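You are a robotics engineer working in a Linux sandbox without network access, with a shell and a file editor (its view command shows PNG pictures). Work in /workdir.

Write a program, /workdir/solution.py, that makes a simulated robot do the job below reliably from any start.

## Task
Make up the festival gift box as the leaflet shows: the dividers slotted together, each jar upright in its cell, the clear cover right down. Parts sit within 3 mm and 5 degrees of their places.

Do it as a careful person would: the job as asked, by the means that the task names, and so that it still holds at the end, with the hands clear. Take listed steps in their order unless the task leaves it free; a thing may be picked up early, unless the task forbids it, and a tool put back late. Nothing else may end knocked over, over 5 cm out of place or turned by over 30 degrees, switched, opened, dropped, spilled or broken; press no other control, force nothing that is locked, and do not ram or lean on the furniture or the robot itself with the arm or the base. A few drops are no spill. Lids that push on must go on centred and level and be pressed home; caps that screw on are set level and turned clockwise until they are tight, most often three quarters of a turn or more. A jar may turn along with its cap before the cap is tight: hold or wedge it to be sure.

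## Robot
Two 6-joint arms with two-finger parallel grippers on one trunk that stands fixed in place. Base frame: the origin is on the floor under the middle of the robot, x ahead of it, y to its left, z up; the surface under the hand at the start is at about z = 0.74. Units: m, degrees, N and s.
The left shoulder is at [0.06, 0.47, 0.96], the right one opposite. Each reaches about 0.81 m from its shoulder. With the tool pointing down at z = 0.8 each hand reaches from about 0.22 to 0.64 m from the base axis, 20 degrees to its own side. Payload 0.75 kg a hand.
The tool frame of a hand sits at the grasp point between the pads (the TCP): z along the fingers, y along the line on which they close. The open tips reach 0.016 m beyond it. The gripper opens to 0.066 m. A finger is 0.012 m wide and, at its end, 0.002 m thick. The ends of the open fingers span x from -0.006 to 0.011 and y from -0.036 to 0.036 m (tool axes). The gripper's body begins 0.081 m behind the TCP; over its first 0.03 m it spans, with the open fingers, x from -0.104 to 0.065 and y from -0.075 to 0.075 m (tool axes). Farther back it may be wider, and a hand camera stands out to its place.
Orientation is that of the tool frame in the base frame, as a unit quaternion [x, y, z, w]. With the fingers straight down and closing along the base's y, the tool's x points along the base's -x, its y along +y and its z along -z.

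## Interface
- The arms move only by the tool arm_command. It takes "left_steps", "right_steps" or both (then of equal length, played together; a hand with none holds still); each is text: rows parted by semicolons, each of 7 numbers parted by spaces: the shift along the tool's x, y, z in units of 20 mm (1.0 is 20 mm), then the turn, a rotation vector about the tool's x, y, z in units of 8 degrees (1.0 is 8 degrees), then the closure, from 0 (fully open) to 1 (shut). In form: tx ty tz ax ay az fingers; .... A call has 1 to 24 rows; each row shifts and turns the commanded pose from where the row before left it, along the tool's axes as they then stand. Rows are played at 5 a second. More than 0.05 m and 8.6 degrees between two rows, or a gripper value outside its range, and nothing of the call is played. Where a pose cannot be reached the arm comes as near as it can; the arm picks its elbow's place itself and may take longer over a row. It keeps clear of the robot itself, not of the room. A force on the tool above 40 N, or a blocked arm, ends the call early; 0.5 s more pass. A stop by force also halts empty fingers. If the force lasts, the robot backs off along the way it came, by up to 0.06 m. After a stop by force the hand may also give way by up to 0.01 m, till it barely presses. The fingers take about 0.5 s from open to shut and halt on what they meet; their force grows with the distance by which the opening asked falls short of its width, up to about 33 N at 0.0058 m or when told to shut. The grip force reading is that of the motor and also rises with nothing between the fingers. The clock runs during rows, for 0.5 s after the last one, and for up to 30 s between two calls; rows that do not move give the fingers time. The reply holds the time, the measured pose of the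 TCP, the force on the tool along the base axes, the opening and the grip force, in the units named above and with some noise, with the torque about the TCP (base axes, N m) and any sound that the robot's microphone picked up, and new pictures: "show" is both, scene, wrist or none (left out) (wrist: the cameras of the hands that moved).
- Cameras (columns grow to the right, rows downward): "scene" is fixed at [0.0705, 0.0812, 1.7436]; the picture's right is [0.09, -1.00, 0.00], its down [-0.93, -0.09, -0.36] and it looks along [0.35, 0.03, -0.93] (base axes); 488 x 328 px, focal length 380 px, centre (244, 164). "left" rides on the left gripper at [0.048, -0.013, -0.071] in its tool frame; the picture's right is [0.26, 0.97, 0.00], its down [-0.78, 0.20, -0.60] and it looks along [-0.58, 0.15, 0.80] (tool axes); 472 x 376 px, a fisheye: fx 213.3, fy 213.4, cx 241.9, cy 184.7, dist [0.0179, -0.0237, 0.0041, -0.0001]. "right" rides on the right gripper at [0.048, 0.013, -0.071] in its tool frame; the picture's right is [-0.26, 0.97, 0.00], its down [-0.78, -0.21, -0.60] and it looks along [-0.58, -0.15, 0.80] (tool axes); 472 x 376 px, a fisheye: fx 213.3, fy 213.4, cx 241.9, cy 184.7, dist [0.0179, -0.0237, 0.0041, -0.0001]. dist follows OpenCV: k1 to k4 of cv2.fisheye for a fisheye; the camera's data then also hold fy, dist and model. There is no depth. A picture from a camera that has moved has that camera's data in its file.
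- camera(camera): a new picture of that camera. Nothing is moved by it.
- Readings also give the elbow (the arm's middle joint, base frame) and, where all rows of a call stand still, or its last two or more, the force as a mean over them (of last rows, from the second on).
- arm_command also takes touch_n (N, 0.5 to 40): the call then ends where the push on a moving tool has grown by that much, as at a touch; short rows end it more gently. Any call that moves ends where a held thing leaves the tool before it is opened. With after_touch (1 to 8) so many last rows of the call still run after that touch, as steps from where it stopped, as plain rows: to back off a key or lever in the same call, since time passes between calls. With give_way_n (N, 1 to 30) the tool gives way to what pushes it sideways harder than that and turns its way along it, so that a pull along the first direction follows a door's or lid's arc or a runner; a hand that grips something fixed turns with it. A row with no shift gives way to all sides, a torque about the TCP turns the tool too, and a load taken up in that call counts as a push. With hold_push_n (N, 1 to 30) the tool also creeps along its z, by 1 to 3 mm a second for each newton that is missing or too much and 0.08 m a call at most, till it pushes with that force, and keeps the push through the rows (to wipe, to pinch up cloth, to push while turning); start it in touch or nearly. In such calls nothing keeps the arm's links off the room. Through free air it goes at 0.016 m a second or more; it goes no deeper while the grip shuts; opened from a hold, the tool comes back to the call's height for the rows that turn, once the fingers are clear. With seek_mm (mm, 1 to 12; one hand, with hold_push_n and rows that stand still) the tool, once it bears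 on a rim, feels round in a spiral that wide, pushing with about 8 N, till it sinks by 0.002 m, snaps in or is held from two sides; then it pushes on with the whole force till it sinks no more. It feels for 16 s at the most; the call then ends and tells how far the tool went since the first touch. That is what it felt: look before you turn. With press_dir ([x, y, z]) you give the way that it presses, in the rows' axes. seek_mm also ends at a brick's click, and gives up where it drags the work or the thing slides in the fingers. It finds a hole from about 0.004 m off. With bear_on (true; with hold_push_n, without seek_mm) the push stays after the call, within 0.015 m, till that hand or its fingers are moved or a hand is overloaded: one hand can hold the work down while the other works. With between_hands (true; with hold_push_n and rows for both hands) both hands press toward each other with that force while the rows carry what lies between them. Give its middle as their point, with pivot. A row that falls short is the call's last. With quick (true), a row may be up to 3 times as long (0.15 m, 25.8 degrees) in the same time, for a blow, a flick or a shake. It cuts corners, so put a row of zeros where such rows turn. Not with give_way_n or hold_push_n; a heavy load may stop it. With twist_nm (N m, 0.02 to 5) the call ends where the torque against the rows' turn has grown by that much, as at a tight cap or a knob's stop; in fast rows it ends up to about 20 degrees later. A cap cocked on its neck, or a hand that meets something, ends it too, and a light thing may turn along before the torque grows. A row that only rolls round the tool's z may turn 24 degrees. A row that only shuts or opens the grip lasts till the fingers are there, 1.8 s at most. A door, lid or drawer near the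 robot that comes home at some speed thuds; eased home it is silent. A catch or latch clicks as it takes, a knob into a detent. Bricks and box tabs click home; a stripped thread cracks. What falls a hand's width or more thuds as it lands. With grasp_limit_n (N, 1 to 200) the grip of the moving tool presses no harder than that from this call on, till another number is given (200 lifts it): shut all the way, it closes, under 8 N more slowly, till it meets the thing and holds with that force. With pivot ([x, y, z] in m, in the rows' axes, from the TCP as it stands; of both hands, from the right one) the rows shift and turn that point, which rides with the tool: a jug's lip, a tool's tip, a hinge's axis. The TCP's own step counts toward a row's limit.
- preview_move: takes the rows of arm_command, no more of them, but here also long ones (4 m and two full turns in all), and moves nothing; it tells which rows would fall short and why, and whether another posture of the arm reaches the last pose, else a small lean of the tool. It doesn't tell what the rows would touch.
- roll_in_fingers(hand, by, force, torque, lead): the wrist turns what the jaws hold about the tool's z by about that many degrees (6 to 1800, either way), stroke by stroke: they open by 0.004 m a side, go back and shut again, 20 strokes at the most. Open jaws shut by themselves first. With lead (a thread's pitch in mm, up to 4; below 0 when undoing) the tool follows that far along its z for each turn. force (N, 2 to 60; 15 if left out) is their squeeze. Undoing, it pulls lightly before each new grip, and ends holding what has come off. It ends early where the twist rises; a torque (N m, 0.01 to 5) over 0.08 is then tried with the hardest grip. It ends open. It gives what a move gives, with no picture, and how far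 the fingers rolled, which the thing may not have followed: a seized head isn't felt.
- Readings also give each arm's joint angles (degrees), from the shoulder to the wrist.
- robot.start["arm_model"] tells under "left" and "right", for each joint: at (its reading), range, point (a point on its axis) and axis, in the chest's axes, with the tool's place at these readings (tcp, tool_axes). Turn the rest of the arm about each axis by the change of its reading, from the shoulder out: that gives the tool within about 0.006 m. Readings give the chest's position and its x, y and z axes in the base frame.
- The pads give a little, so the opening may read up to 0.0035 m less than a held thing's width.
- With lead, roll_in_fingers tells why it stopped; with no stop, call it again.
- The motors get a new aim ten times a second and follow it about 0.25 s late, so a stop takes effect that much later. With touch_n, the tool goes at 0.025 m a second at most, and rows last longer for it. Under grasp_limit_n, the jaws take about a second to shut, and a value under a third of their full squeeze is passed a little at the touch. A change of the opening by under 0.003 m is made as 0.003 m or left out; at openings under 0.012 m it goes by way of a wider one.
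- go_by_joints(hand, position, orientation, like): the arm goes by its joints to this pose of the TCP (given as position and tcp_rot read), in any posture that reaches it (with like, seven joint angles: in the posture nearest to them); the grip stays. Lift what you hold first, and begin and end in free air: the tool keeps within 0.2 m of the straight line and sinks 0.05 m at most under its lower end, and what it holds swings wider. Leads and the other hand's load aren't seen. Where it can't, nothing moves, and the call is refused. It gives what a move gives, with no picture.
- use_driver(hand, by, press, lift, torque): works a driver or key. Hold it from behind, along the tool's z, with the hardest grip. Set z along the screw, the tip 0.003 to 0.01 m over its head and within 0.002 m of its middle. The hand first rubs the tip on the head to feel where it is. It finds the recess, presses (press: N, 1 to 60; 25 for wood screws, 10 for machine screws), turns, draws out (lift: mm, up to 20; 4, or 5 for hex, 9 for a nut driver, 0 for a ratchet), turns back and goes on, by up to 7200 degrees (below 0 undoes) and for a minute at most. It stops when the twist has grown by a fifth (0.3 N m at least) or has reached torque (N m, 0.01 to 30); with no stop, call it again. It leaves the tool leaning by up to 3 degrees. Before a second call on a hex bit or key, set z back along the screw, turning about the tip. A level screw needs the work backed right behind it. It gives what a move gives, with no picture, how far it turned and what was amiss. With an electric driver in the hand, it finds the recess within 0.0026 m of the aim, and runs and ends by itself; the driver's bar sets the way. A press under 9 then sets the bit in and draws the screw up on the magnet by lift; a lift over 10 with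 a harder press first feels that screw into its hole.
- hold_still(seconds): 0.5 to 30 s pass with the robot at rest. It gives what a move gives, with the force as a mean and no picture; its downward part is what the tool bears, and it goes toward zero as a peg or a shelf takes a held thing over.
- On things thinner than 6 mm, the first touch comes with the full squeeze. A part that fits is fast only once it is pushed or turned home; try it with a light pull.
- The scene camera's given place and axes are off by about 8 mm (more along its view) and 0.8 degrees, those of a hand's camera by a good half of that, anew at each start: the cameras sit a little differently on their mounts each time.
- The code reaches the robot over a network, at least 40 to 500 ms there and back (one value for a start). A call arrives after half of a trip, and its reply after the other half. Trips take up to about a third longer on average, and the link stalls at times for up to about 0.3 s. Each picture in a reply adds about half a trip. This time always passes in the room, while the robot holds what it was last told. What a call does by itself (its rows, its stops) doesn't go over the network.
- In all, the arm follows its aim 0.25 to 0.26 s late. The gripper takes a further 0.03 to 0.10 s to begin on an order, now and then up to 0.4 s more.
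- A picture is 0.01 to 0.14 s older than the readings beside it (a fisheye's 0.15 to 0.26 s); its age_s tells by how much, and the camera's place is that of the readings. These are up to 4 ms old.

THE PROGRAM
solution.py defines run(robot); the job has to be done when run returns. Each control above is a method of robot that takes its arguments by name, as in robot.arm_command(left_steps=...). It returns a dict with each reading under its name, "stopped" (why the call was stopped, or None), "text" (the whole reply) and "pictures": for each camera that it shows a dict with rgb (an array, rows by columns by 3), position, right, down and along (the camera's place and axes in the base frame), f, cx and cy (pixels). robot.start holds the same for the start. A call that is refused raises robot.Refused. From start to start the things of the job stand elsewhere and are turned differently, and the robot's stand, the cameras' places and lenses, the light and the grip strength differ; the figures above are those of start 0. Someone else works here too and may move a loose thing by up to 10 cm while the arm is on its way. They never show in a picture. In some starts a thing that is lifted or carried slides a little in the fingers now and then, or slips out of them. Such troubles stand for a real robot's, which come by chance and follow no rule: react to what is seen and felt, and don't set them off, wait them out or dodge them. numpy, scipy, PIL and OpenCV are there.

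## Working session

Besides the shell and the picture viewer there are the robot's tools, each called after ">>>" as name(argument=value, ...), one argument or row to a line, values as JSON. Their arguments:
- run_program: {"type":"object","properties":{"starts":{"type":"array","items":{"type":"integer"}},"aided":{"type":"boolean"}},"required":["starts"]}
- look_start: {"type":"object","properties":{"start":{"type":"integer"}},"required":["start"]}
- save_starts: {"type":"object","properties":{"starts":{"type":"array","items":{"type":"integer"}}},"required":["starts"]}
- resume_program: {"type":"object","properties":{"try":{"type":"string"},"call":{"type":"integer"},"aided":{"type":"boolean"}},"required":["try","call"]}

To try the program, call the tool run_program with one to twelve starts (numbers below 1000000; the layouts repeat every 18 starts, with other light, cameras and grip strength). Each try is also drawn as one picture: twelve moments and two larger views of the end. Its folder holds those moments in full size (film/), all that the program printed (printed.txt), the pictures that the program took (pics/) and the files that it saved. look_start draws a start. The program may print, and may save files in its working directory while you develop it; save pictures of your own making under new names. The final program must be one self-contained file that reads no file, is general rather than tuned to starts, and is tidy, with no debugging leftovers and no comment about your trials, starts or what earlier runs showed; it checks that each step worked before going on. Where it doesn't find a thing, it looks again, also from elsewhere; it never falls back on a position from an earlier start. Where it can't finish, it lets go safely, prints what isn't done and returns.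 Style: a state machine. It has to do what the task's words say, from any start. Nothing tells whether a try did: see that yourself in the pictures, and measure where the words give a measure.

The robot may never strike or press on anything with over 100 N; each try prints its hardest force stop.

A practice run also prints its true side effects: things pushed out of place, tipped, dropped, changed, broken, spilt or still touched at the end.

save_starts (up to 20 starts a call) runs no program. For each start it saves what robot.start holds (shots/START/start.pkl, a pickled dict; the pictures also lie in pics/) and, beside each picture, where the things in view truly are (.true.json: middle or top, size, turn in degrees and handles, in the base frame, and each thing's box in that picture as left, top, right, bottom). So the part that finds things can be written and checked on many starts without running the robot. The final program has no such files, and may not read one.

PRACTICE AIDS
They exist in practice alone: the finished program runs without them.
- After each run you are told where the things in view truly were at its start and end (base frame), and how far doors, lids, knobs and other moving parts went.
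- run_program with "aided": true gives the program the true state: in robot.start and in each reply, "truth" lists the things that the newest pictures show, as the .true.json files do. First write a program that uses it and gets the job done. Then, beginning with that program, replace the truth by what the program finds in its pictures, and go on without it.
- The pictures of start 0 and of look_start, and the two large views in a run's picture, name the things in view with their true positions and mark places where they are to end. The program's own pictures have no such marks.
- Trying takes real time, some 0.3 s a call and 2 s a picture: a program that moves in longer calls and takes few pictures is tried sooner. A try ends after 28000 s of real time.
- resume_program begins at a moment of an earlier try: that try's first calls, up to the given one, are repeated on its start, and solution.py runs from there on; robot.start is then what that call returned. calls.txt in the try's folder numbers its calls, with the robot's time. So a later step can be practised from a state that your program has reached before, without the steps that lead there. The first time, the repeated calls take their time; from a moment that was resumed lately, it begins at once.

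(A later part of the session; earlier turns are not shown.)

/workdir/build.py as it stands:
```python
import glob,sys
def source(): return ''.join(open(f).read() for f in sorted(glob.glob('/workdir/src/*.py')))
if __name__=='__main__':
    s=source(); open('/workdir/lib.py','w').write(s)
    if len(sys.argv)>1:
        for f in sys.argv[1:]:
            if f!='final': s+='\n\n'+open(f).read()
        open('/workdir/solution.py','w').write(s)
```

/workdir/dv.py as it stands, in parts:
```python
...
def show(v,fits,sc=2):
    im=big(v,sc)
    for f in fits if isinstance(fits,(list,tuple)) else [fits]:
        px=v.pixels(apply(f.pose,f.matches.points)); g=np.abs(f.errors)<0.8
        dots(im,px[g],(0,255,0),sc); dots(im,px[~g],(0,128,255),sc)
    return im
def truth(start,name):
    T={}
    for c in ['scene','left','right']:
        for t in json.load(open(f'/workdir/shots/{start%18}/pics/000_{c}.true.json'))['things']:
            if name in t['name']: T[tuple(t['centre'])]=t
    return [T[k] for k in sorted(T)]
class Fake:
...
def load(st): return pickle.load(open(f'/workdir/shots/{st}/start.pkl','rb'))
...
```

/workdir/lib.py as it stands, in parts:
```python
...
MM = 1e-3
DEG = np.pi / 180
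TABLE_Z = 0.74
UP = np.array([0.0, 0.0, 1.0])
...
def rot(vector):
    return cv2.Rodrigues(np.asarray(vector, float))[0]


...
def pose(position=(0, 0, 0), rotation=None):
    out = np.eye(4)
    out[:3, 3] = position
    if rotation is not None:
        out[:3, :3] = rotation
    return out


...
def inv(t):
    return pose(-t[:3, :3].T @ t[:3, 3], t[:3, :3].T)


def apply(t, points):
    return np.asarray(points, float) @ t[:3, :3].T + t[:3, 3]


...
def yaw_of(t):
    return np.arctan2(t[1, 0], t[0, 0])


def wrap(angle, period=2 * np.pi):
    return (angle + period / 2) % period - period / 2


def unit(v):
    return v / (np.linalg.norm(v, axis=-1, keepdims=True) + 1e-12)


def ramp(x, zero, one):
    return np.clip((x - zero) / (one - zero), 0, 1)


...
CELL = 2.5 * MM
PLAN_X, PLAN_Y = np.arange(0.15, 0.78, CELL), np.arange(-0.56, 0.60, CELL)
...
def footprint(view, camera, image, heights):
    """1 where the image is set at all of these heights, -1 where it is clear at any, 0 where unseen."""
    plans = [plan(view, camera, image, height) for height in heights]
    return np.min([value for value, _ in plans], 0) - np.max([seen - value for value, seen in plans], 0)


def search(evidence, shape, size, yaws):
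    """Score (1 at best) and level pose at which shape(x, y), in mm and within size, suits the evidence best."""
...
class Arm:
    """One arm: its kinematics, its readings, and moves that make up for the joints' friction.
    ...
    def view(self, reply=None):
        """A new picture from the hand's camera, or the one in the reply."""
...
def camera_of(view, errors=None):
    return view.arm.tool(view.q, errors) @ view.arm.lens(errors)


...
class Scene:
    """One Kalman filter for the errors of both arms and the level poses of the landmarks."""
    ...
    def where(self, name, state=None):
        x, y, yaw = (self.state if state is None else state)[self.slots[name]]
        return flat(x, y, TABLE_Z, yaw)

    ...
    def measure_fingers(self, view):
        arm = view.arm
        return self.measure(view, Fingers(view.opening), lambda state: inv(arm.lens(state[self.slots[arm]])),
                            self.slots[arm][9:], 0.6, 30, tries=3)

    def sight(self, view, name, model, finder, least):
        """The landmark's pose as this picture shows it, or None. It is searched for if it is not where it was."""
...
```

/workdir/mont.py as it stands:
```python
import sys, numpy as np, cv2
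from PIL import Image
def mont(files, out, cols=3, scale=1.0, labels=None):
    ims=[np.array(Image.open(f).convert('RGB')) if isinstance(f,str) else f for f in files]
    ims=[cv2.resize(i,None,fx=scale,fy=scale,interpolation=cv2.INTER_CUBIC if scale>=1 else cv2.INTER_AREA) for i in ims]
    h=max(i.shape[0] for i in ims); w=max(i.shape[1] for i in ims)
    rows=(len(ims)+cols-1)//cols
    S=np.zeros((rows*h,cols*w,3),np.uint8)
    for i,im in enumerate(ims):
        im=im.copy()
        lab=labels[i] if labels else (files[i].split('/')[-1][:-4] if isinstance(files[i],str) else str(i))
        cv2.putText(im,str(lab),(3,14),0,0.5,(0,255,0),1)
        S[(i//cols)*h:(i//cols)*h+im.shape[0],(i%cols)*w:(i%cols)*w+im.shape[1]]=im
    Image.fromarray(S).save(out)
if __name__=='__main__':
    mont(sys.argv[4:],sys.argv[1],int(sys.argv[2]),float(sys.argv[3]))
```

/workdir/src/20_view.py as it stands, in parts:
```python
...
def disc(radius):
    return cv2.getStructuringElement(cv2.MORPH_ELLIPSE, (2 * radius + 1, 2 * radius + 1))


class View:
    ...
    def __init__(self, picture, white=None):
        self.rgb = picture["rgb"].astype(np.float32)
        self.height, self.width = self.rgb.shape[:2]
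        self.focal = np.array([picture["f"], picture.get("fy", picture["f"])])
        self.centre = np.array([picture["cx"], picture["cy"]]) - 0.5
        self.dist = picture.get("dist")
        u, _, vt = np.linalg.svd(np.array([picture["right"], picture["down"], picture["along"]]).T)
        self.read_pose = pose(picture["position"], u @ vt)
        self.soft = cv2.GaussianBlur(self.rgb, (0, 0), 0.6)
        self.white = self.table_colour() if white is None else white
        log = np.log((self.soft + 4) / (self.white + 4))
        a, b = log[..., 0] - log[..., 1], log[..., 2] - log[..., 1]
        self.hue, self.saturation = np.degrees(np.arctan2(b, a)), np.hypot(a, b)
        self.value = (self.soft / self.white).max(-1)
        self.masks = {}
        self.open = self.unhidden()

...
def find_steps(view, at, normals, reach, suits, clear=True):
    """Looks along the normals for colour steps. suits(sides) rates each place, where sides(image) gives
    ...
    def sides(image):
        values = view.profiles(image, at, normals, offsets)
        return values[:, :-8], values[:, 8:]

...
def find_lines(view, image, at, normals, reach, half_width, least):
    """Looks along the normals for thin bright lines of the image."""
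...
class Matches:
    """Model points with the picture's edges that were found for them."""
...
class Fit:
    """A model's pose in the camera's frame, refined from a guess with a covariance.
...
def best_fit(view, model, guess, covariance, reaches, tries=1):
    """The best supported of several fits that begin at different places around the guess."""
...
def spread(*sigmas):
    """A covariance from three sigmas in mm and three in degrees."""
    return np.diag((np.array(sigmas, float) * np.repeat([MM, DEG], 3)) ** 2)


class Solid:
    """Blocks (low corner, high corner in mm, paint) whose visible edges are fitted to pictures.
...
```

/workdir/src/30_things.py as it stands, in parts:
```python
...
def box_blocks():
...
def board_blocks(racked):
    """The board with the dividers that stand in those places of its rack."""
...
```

View /workdir/v/a.png

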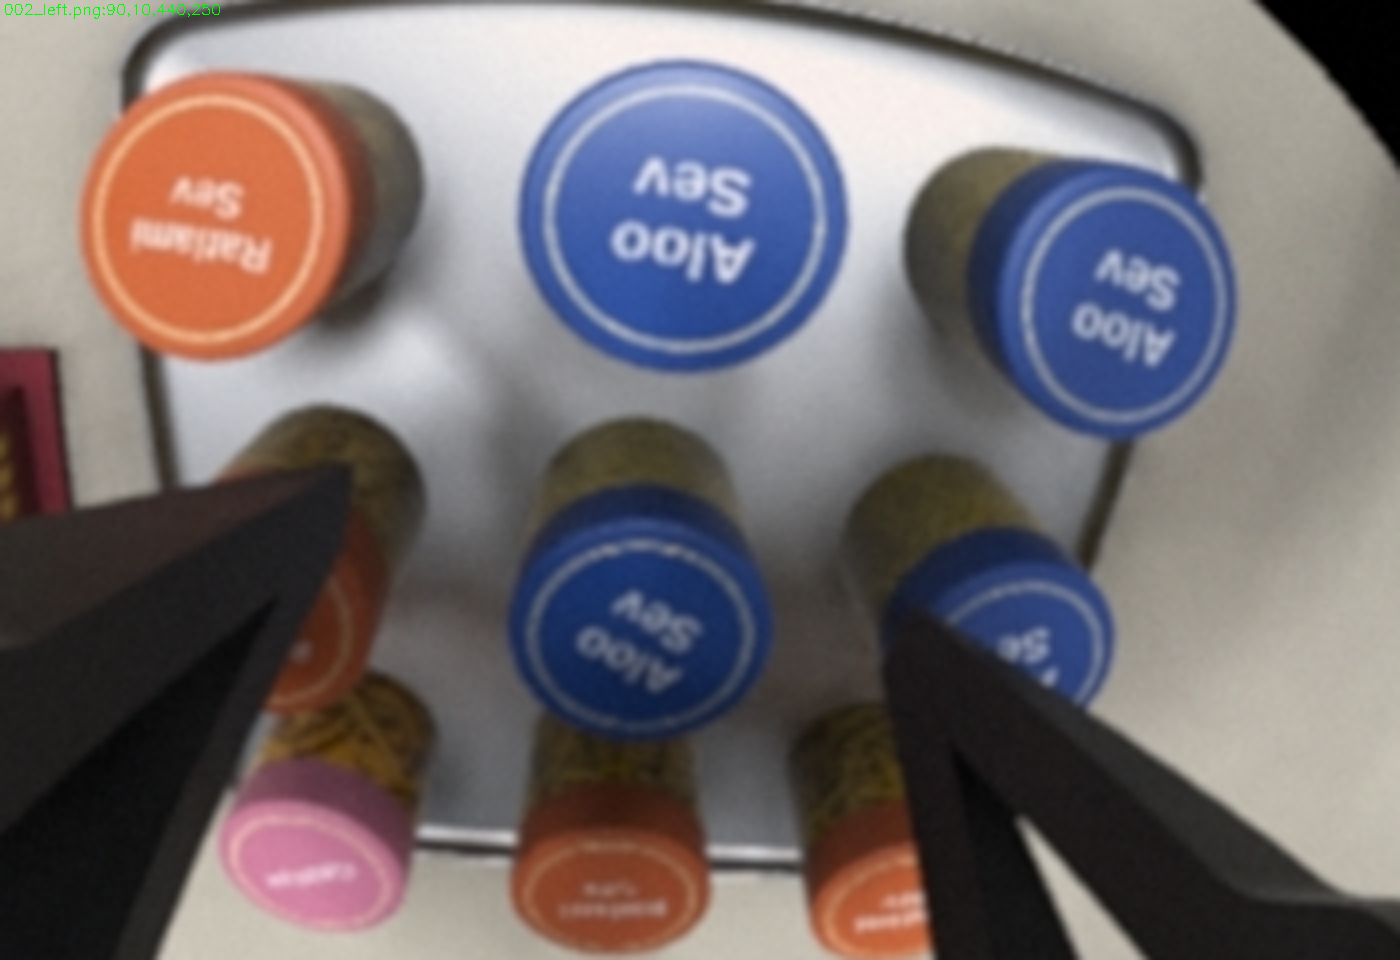

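View /workdir/v/b.png

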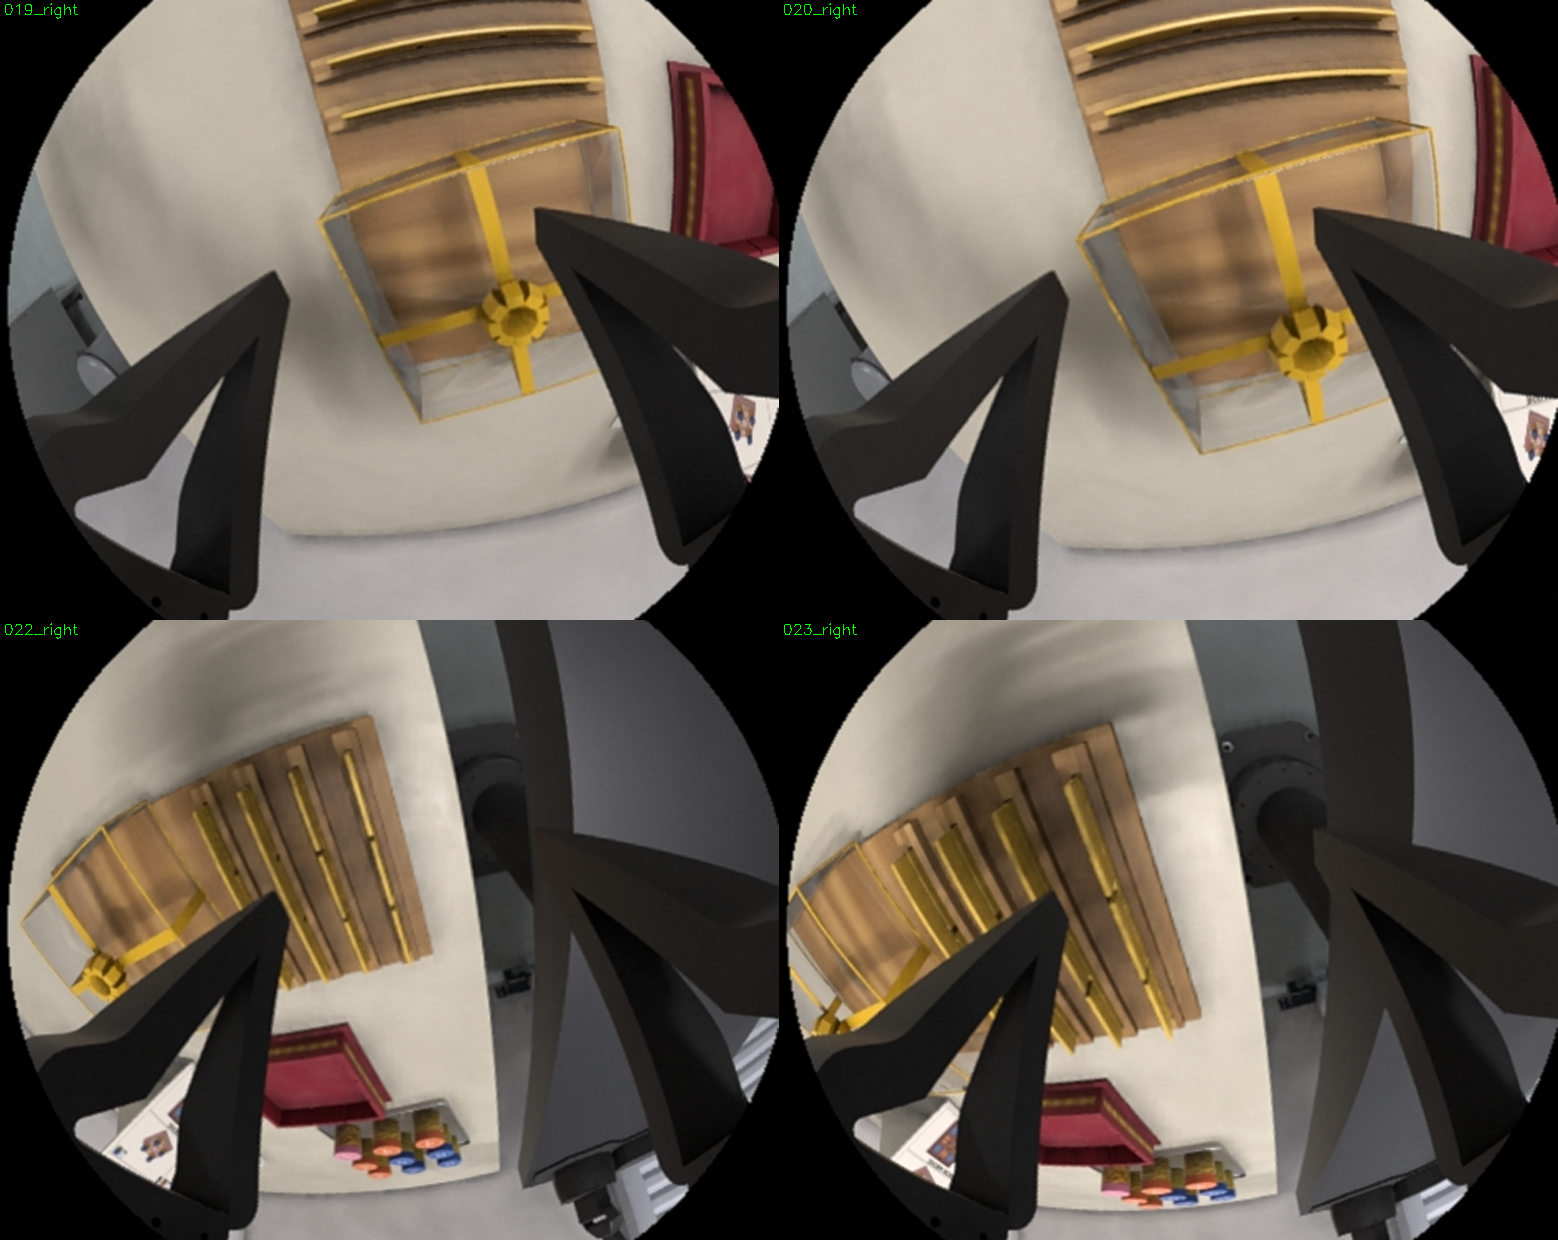

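```bash
cd /workdir; cat >> src/30_things.py <<'E'


JAR_RADIUS, JAR_HEIGHT, LID_HEIGHT, RING_RADIUS, TRAY_FLOOR, TRAY_MARGIN = 22.5, 52.0, 12.0, 18.6, 4.0, 42.0


class Lid:
    """A jar's lid with its white ring; the origin is the middle of its top."""

    def __init__(self, paint):
        self.paint = paint
        angles = np.arange(48) * 2 * np.pi / 48
        self.outward = np.c_[np.cos(angles), np.sin(angles), np.zeros(48)]
        self.tangents = np.cross(UP, self.outward)

    def match(self, view, t, reach):
        def suits(sides):
            inside, outside = sides(view.mask(self.paint))
            return ramp(inside - outside, 0.2, 0.7)

        eye, tangents = inv(t)[:3, 3], self.tangents @ t[:3, :3].T
        near = self.outward @ eye > JAR_RADIUS * MM
        points = (self.outward * JAR_RADIUS - UP * np.where(near, LID_HEIGHT, 1.5)[:, None]) * MM
        at, normals = view.across(apply(t, points), tangents)
        matches = Matches(view, points, at, normals, find_steps(view, at, normals, reach, suits), 0.3)
        if reach <= 5:
            points = self.outward * RING_RADIUS * MM
            at, normals = view.across(apply(t, points), tangents)
            half_width = np.clip(1.1 * MM * view.focal[0] / np.linalg.norm(eye), 1.5, 3.5)
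            found = find_lines(view, view.paleness, at, normals, reach, half_width, 0.02)
            matches += Matches(view, points, at, normals, found)
        return matches


def search_lids(view, camera, height):
    """Paints and rough places of the lids whose tops are about that many mm over the table."""
    axis = np.arange(-13, 14) * CELL / MM
    radius = np.hypot(*np.meshgrid(axis, axis))
    inside, around = 1.0 * (radius < 19), 1.0 * ((radius > 26) & (radius < 31))
    kernel = (inside / inside.sum() - 0.5 * around / around.sum()).astype(np.float32) / 1.5
    lids = []
    for paint in ("pink", "orange", "blue"):
        mask = cv2.morphologyEx(view.mask(paint), cv2.MORPH_CLOSE, disc(2))
        scores = cv2.filter2D(footprint(view, camera, mask, (height - 9, height)), -1, kernel)
        for _ in range(6):
            _, score, _, (j, i) = cv2.minMaxLoc(scores)
            if score < 0.45:
                break
            lids.append((score, paint, np.array([PLAN_X[i], PLAN_Y[j], TABLE_Z + height * MM])))
            cv2.circle(scores, (j, i), 15, 0, -1)
    return [lid[1:] for lid in sorted(lids, key=lambda lid: -lid[0])]


COVER_HALF, COVER_TOP, RIBBON_HALF, BOW_TOP = 89.5, 59.0, 6.0, 79.0


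class Cover:
    """The clear cover's gold edges and ribbons; the origin is the middle of its lower rim."""

    def __init__(self):
        h, top, r = COVER_HALF, COVER_TOP, RIBBON_HALF
        self.wires = self.samples([((h, -h, z), (h, h, z), 24) for z in (0.5, top)])
        self.ribbons = self.samples([((24, -r, top), (h, -r, top), 12), ((h, r, top), (24, r, top), 12)])

    @staticmethod
    def samples(segments):
        points, tangents = [], []
        for k in range(4):
            for a, b, count in segments:
                a, b = np.array([a, b]) @ rot(UP * k * 90 * DEG).T * MM
                points += list(np.linspace(a, b, count + 2)[1:-1])
                tangents += [unit(b - a)] * count
        return np.array(points), np.array(tangents)

    def match(self, view, t, reach):
        def suits(sides):
            inside, outside = sides(view.mask("gold"))
            return ramp(inside - outside, 0.2, 0.7)

        points, tangents = self.ribbons
        at, normals = view.across(apply(t, points), tangents @ t[:3, :3].T)
        matches = Matches(view, points, at, normals, find_steps(view, at, normals, reach, suits))
        points, tangents = self.wires
        at, normals = view.across(apply(t, points), tangents @ t[:3, :3].T)
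        half_width = np.clip(1.6 * MM * view.focal[0] / np.linalg.norm(t[:3, 3]), 2, 3.5)
        found = find_lines(view, view.yellowness, at, normals, reach, half_width, 0.05)
        return matches + Matches(view, points, at, normals, found)


def search_cover(view, camera, height):
    """The rough pose of the cover whose rim is about that many mm over the table."""
    def shape(x, y):
        across, along = np.minimum(np.abs(x), np.abs(y)), np.maximum(np.abs(x), np.abs(y))
        return (along < 85) * (1.0 * ((across < 5) | (np.hypot(x, y) < 12)) - 1.0 * ((across > 11) & (along > 30)
                                                                                    & (across < 24)))

    evidence = footprint(view, camera, view.mask("gold"), (height + COVER_TOP,))
    score, place = search(evidence, shape, 100, np.arange(-45, 45, 3) * DEG)
    return pose(UP * height * MM) @ place if score > 0.25 else None
E
python3 - <<'E'
s=open('/workdir/src/20_view.py').read()
s=s.replace("        self.masks = {}\n","        self.paleness = (self.soft / self.white).min(-1).astype(np.float32)\n        self.yellowness = (-a - b).astype(np.float32)\n        self.masks = {}\n")
open('/workdir/src/20_view.py','w').write(s)
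E
python3 build.py; cat > t2.py <<'E'
from dv import *
box=Solid(box_blocks()); board=Solid(board_blocks(range(4))); ims=[]; ims2=[]
for st in range(18):
    d=load(st); r=Fake(d); L,R=Arm(r,'left'),Arm(r,'right'); S=Scene([L,R],['box','board']); t0=time.time()
    V={}
    for A in (R,L):
        v=V[A]=A.view(d); S.measure_fingers(v); S.sight(v,'box',box,search_box,0.5)
        if A is R: S.sight(v,'board',board,search_board,0.3)
    v=V[L]; C=camera_of(v); T=truth(st,' jar'); fs=[]; o=[]
    for paint,p in search_lids(v,C,56):
        f=Fit(v,Lid(paint),inv(C)@pose(p),spread(6,6,6,1,1,.1),(8,5,4,3,2)); q=(C@f.pose)[:3,3]; fs.append(f)
        t=min(T,key=lambda t:np.linalg.norm(t['centre'][:2]-q[:2])); ok={'pink':'gath','orange':'ratl','blue':'aloo'}[paint] in t['name']
        o.append('%s%s%.0f/%.0f/%.1f'%(paint[0],'' if ok else '!',np.linalg.norm(t['centre'][:2]-q[:2])*1e3,(q[2]-0.796)*1e3,f.share))
    if st%3==1: ims.append(show(v,fs)[:400,200:750])
    v=V[R]; C=camera_of(v); G=search_cover(v,C,10); s=''
    if G is not None:
        f=best_fit(v,Cover(),inv(C)@G,spread(8,8,8,3,3,4),(12,8,5,4,3,2),4); t=truth(st,'cover')[0]; P=C@f.pose
        s='cover %.2f %s %.1f'%(f.share,(apply(P,[0,0,0.0395])-t['centre'])*1e3,wrap(yaw_of(P)/DEG-t['yaw'],90))
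        if st%3==1: ims2.append(show(v,f)[250:650,50:600])
    print(st,' '.join(o),s)
mont(ims+ims2,'v/a.png',3,1)
E
python3 t2.py
```

```text
0 b7/1/0.5 b6/-0/0.6 p6/1/0.4 b6/0/0.5 b4/-1/0.6 o4/2/0.4 o4/1/0.4 o6/1/0.5 o8/1/0.4 cover 0.41 [-11.23  -3.78  -0.05] -0.7
1 b5/-5/0.8 b5/-2/0.7 b4/-6/0.8 b4/-2/0.7 o4/1/0.5 o4/1/0.5 p3/1/0.5 o3/-1/0.6 o3/-1/0.4 cover 0.18 [-132.73   29.16    0.24] 0.5
2 b2/-2/0.6 b3/0/0.7 p1/1/0.4 b3/-0/0.6 o1/2/0.5 b2/-1/0.6 o1/2/0.5 o2/2/0.5 o2/0/0.5 cover 0.35 [-1.26 -3.08 -2.89] -1.7
3 b6/-5/0.8 b6/-6/0.9 o6/-5/0.6 p9/0/0.5 o7/-2/0.7 o10/-0/0.5 b6/-3/0.6 o11/-1/0.6 b7/-5/0.6 cover 0.40 [-0.17 -0.03  1.75] 1.1
4 b4/-1/0.6 b3/-2/0.6 p3/-1/0.6 o2/-1/0.5 o3/1/0.5 o3/-1/0.6 b4/-3/0.6 o3/2/0.5 cover 0.45 [-0.72 -3.04 -2.06] -0.0
5 p4/0/0.5 b2/-4/0.8 o4/2/0.6 b3/-3/0.7 b3/-0/0.6 b3/-1/0.7 o3/-0/0.7 o5/2/0.6 o2/-0/0.6 cover 0.40 [-7.21 -3.83 -2.55] -0.4
6 b5/2/0.5 b8/1/0.5 b7/1/0.5 b7/1/0.5 p3/-0/0.5 o5/3/0.5 o6/2/0.4 o5/0/0.5 o6/1/0.5 cover 0.32 [ 4.37 -1.98 -0.46] 0.6
7 b1/-5/0.8 b2/-4/0.8 o2/1/0.5 o2/2/0.5 b2/-1/0.5 b1/-1/0.5 o1/-0/0.6 o1/-1/0.5 cover 0.14 [-129.93  125.22    1.38] 7.4
8 b3/-4/0.8 b0/-4/0.9 p2/-3/0.7 b1/-2/0.7 b2/-4/0.8 o2/-0/0.6 o2/-5/0.9 o1/1/0.6 cover 0.36 [-3.64 -4.17 -2.49] 0.3
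9 b6/-0/0.5 b7/-1/0.5 b7/-1/0.6 o8/1/0.4 b8/-2/0.6 p7/0/0.4 o7/0/0.5 o6/1/0.5 o7/1/0.4 cover 0.44 [-2.69 -7.39  0.36] -0.5
10 b9/1/0.4 b10/-1/0.6 p7/-1/0.3 b11/0/0.5 o9/1/0.4 o9/1/0.5 o8/1/0.4 cover 0.38 [-5.98  0.41 -1.71] 0.9
11 b3/1/0.5 b3/0/0.5 p2/0/0.4 b4/0/0.5 o2/1/0.4 o1/1/0.4 o3/1/0.4 o5/2/0.4 b4/-5/0.6 cover 0.42 [-8.56 -2.6  -2.16] -1.9
12 b3/1/0.6 b1/0/0.6 b3/1/0.6 p2/1/0.5 o3/3/0.4 o2/2/0.5 o1/0/0.5 b1/-2/0.8 o1/1/0.4 cover 0.29 [ 6.36 -0.6   0.27] 1.0
13 o4/-3/0.7 b2/-6/0.8 b3/-4/0.9 o3/-3/0.8 o2/-5/0.8 p3/-3/0.7 cover 0.47 [ 0.13  0.96 -1.08] 0.2
14 b3/0/0.6 b6/-0/0.6 b5/0/0.6 b4/-1/0.7 p1/-2/0.6 o4/2/0.5 o3/1/0.5 o2/2/0.5 cover 0.34 [ 4.68  0.83 -1.75] 0.8
15 b6/2/0.5 p3/1/0.3 b7/1/0.6 b4/2/0.5 o6/1/0.5 b6/1/0.6 o3/1/0.4 o4/1/0.4 o4/1/0.4 cover 0.37 [-6.89 -0.    0.58] -0.7
16 b7/-3/0.8 b6/-2/0.6 b5/-3/0.6 o5/0/0.5 o5/0/0.5 b7/-4/0.9 o5/-1/0.5 p5/0/0.6 o6/-1/0.5 cover 0.19 [-154.26   88.52   -1.62] 4.4
17 b9/-6/0.8 p10/-1/0.6 o13/-0/0.6 b6/-8/0.8 b10/-4/0.7 o15/-1/0.6 b8/-4/0.6 o6/-0/0.6 o6/-4/0.7 cover 0.45 [10.43  4.48 -1.11] 3.0
```

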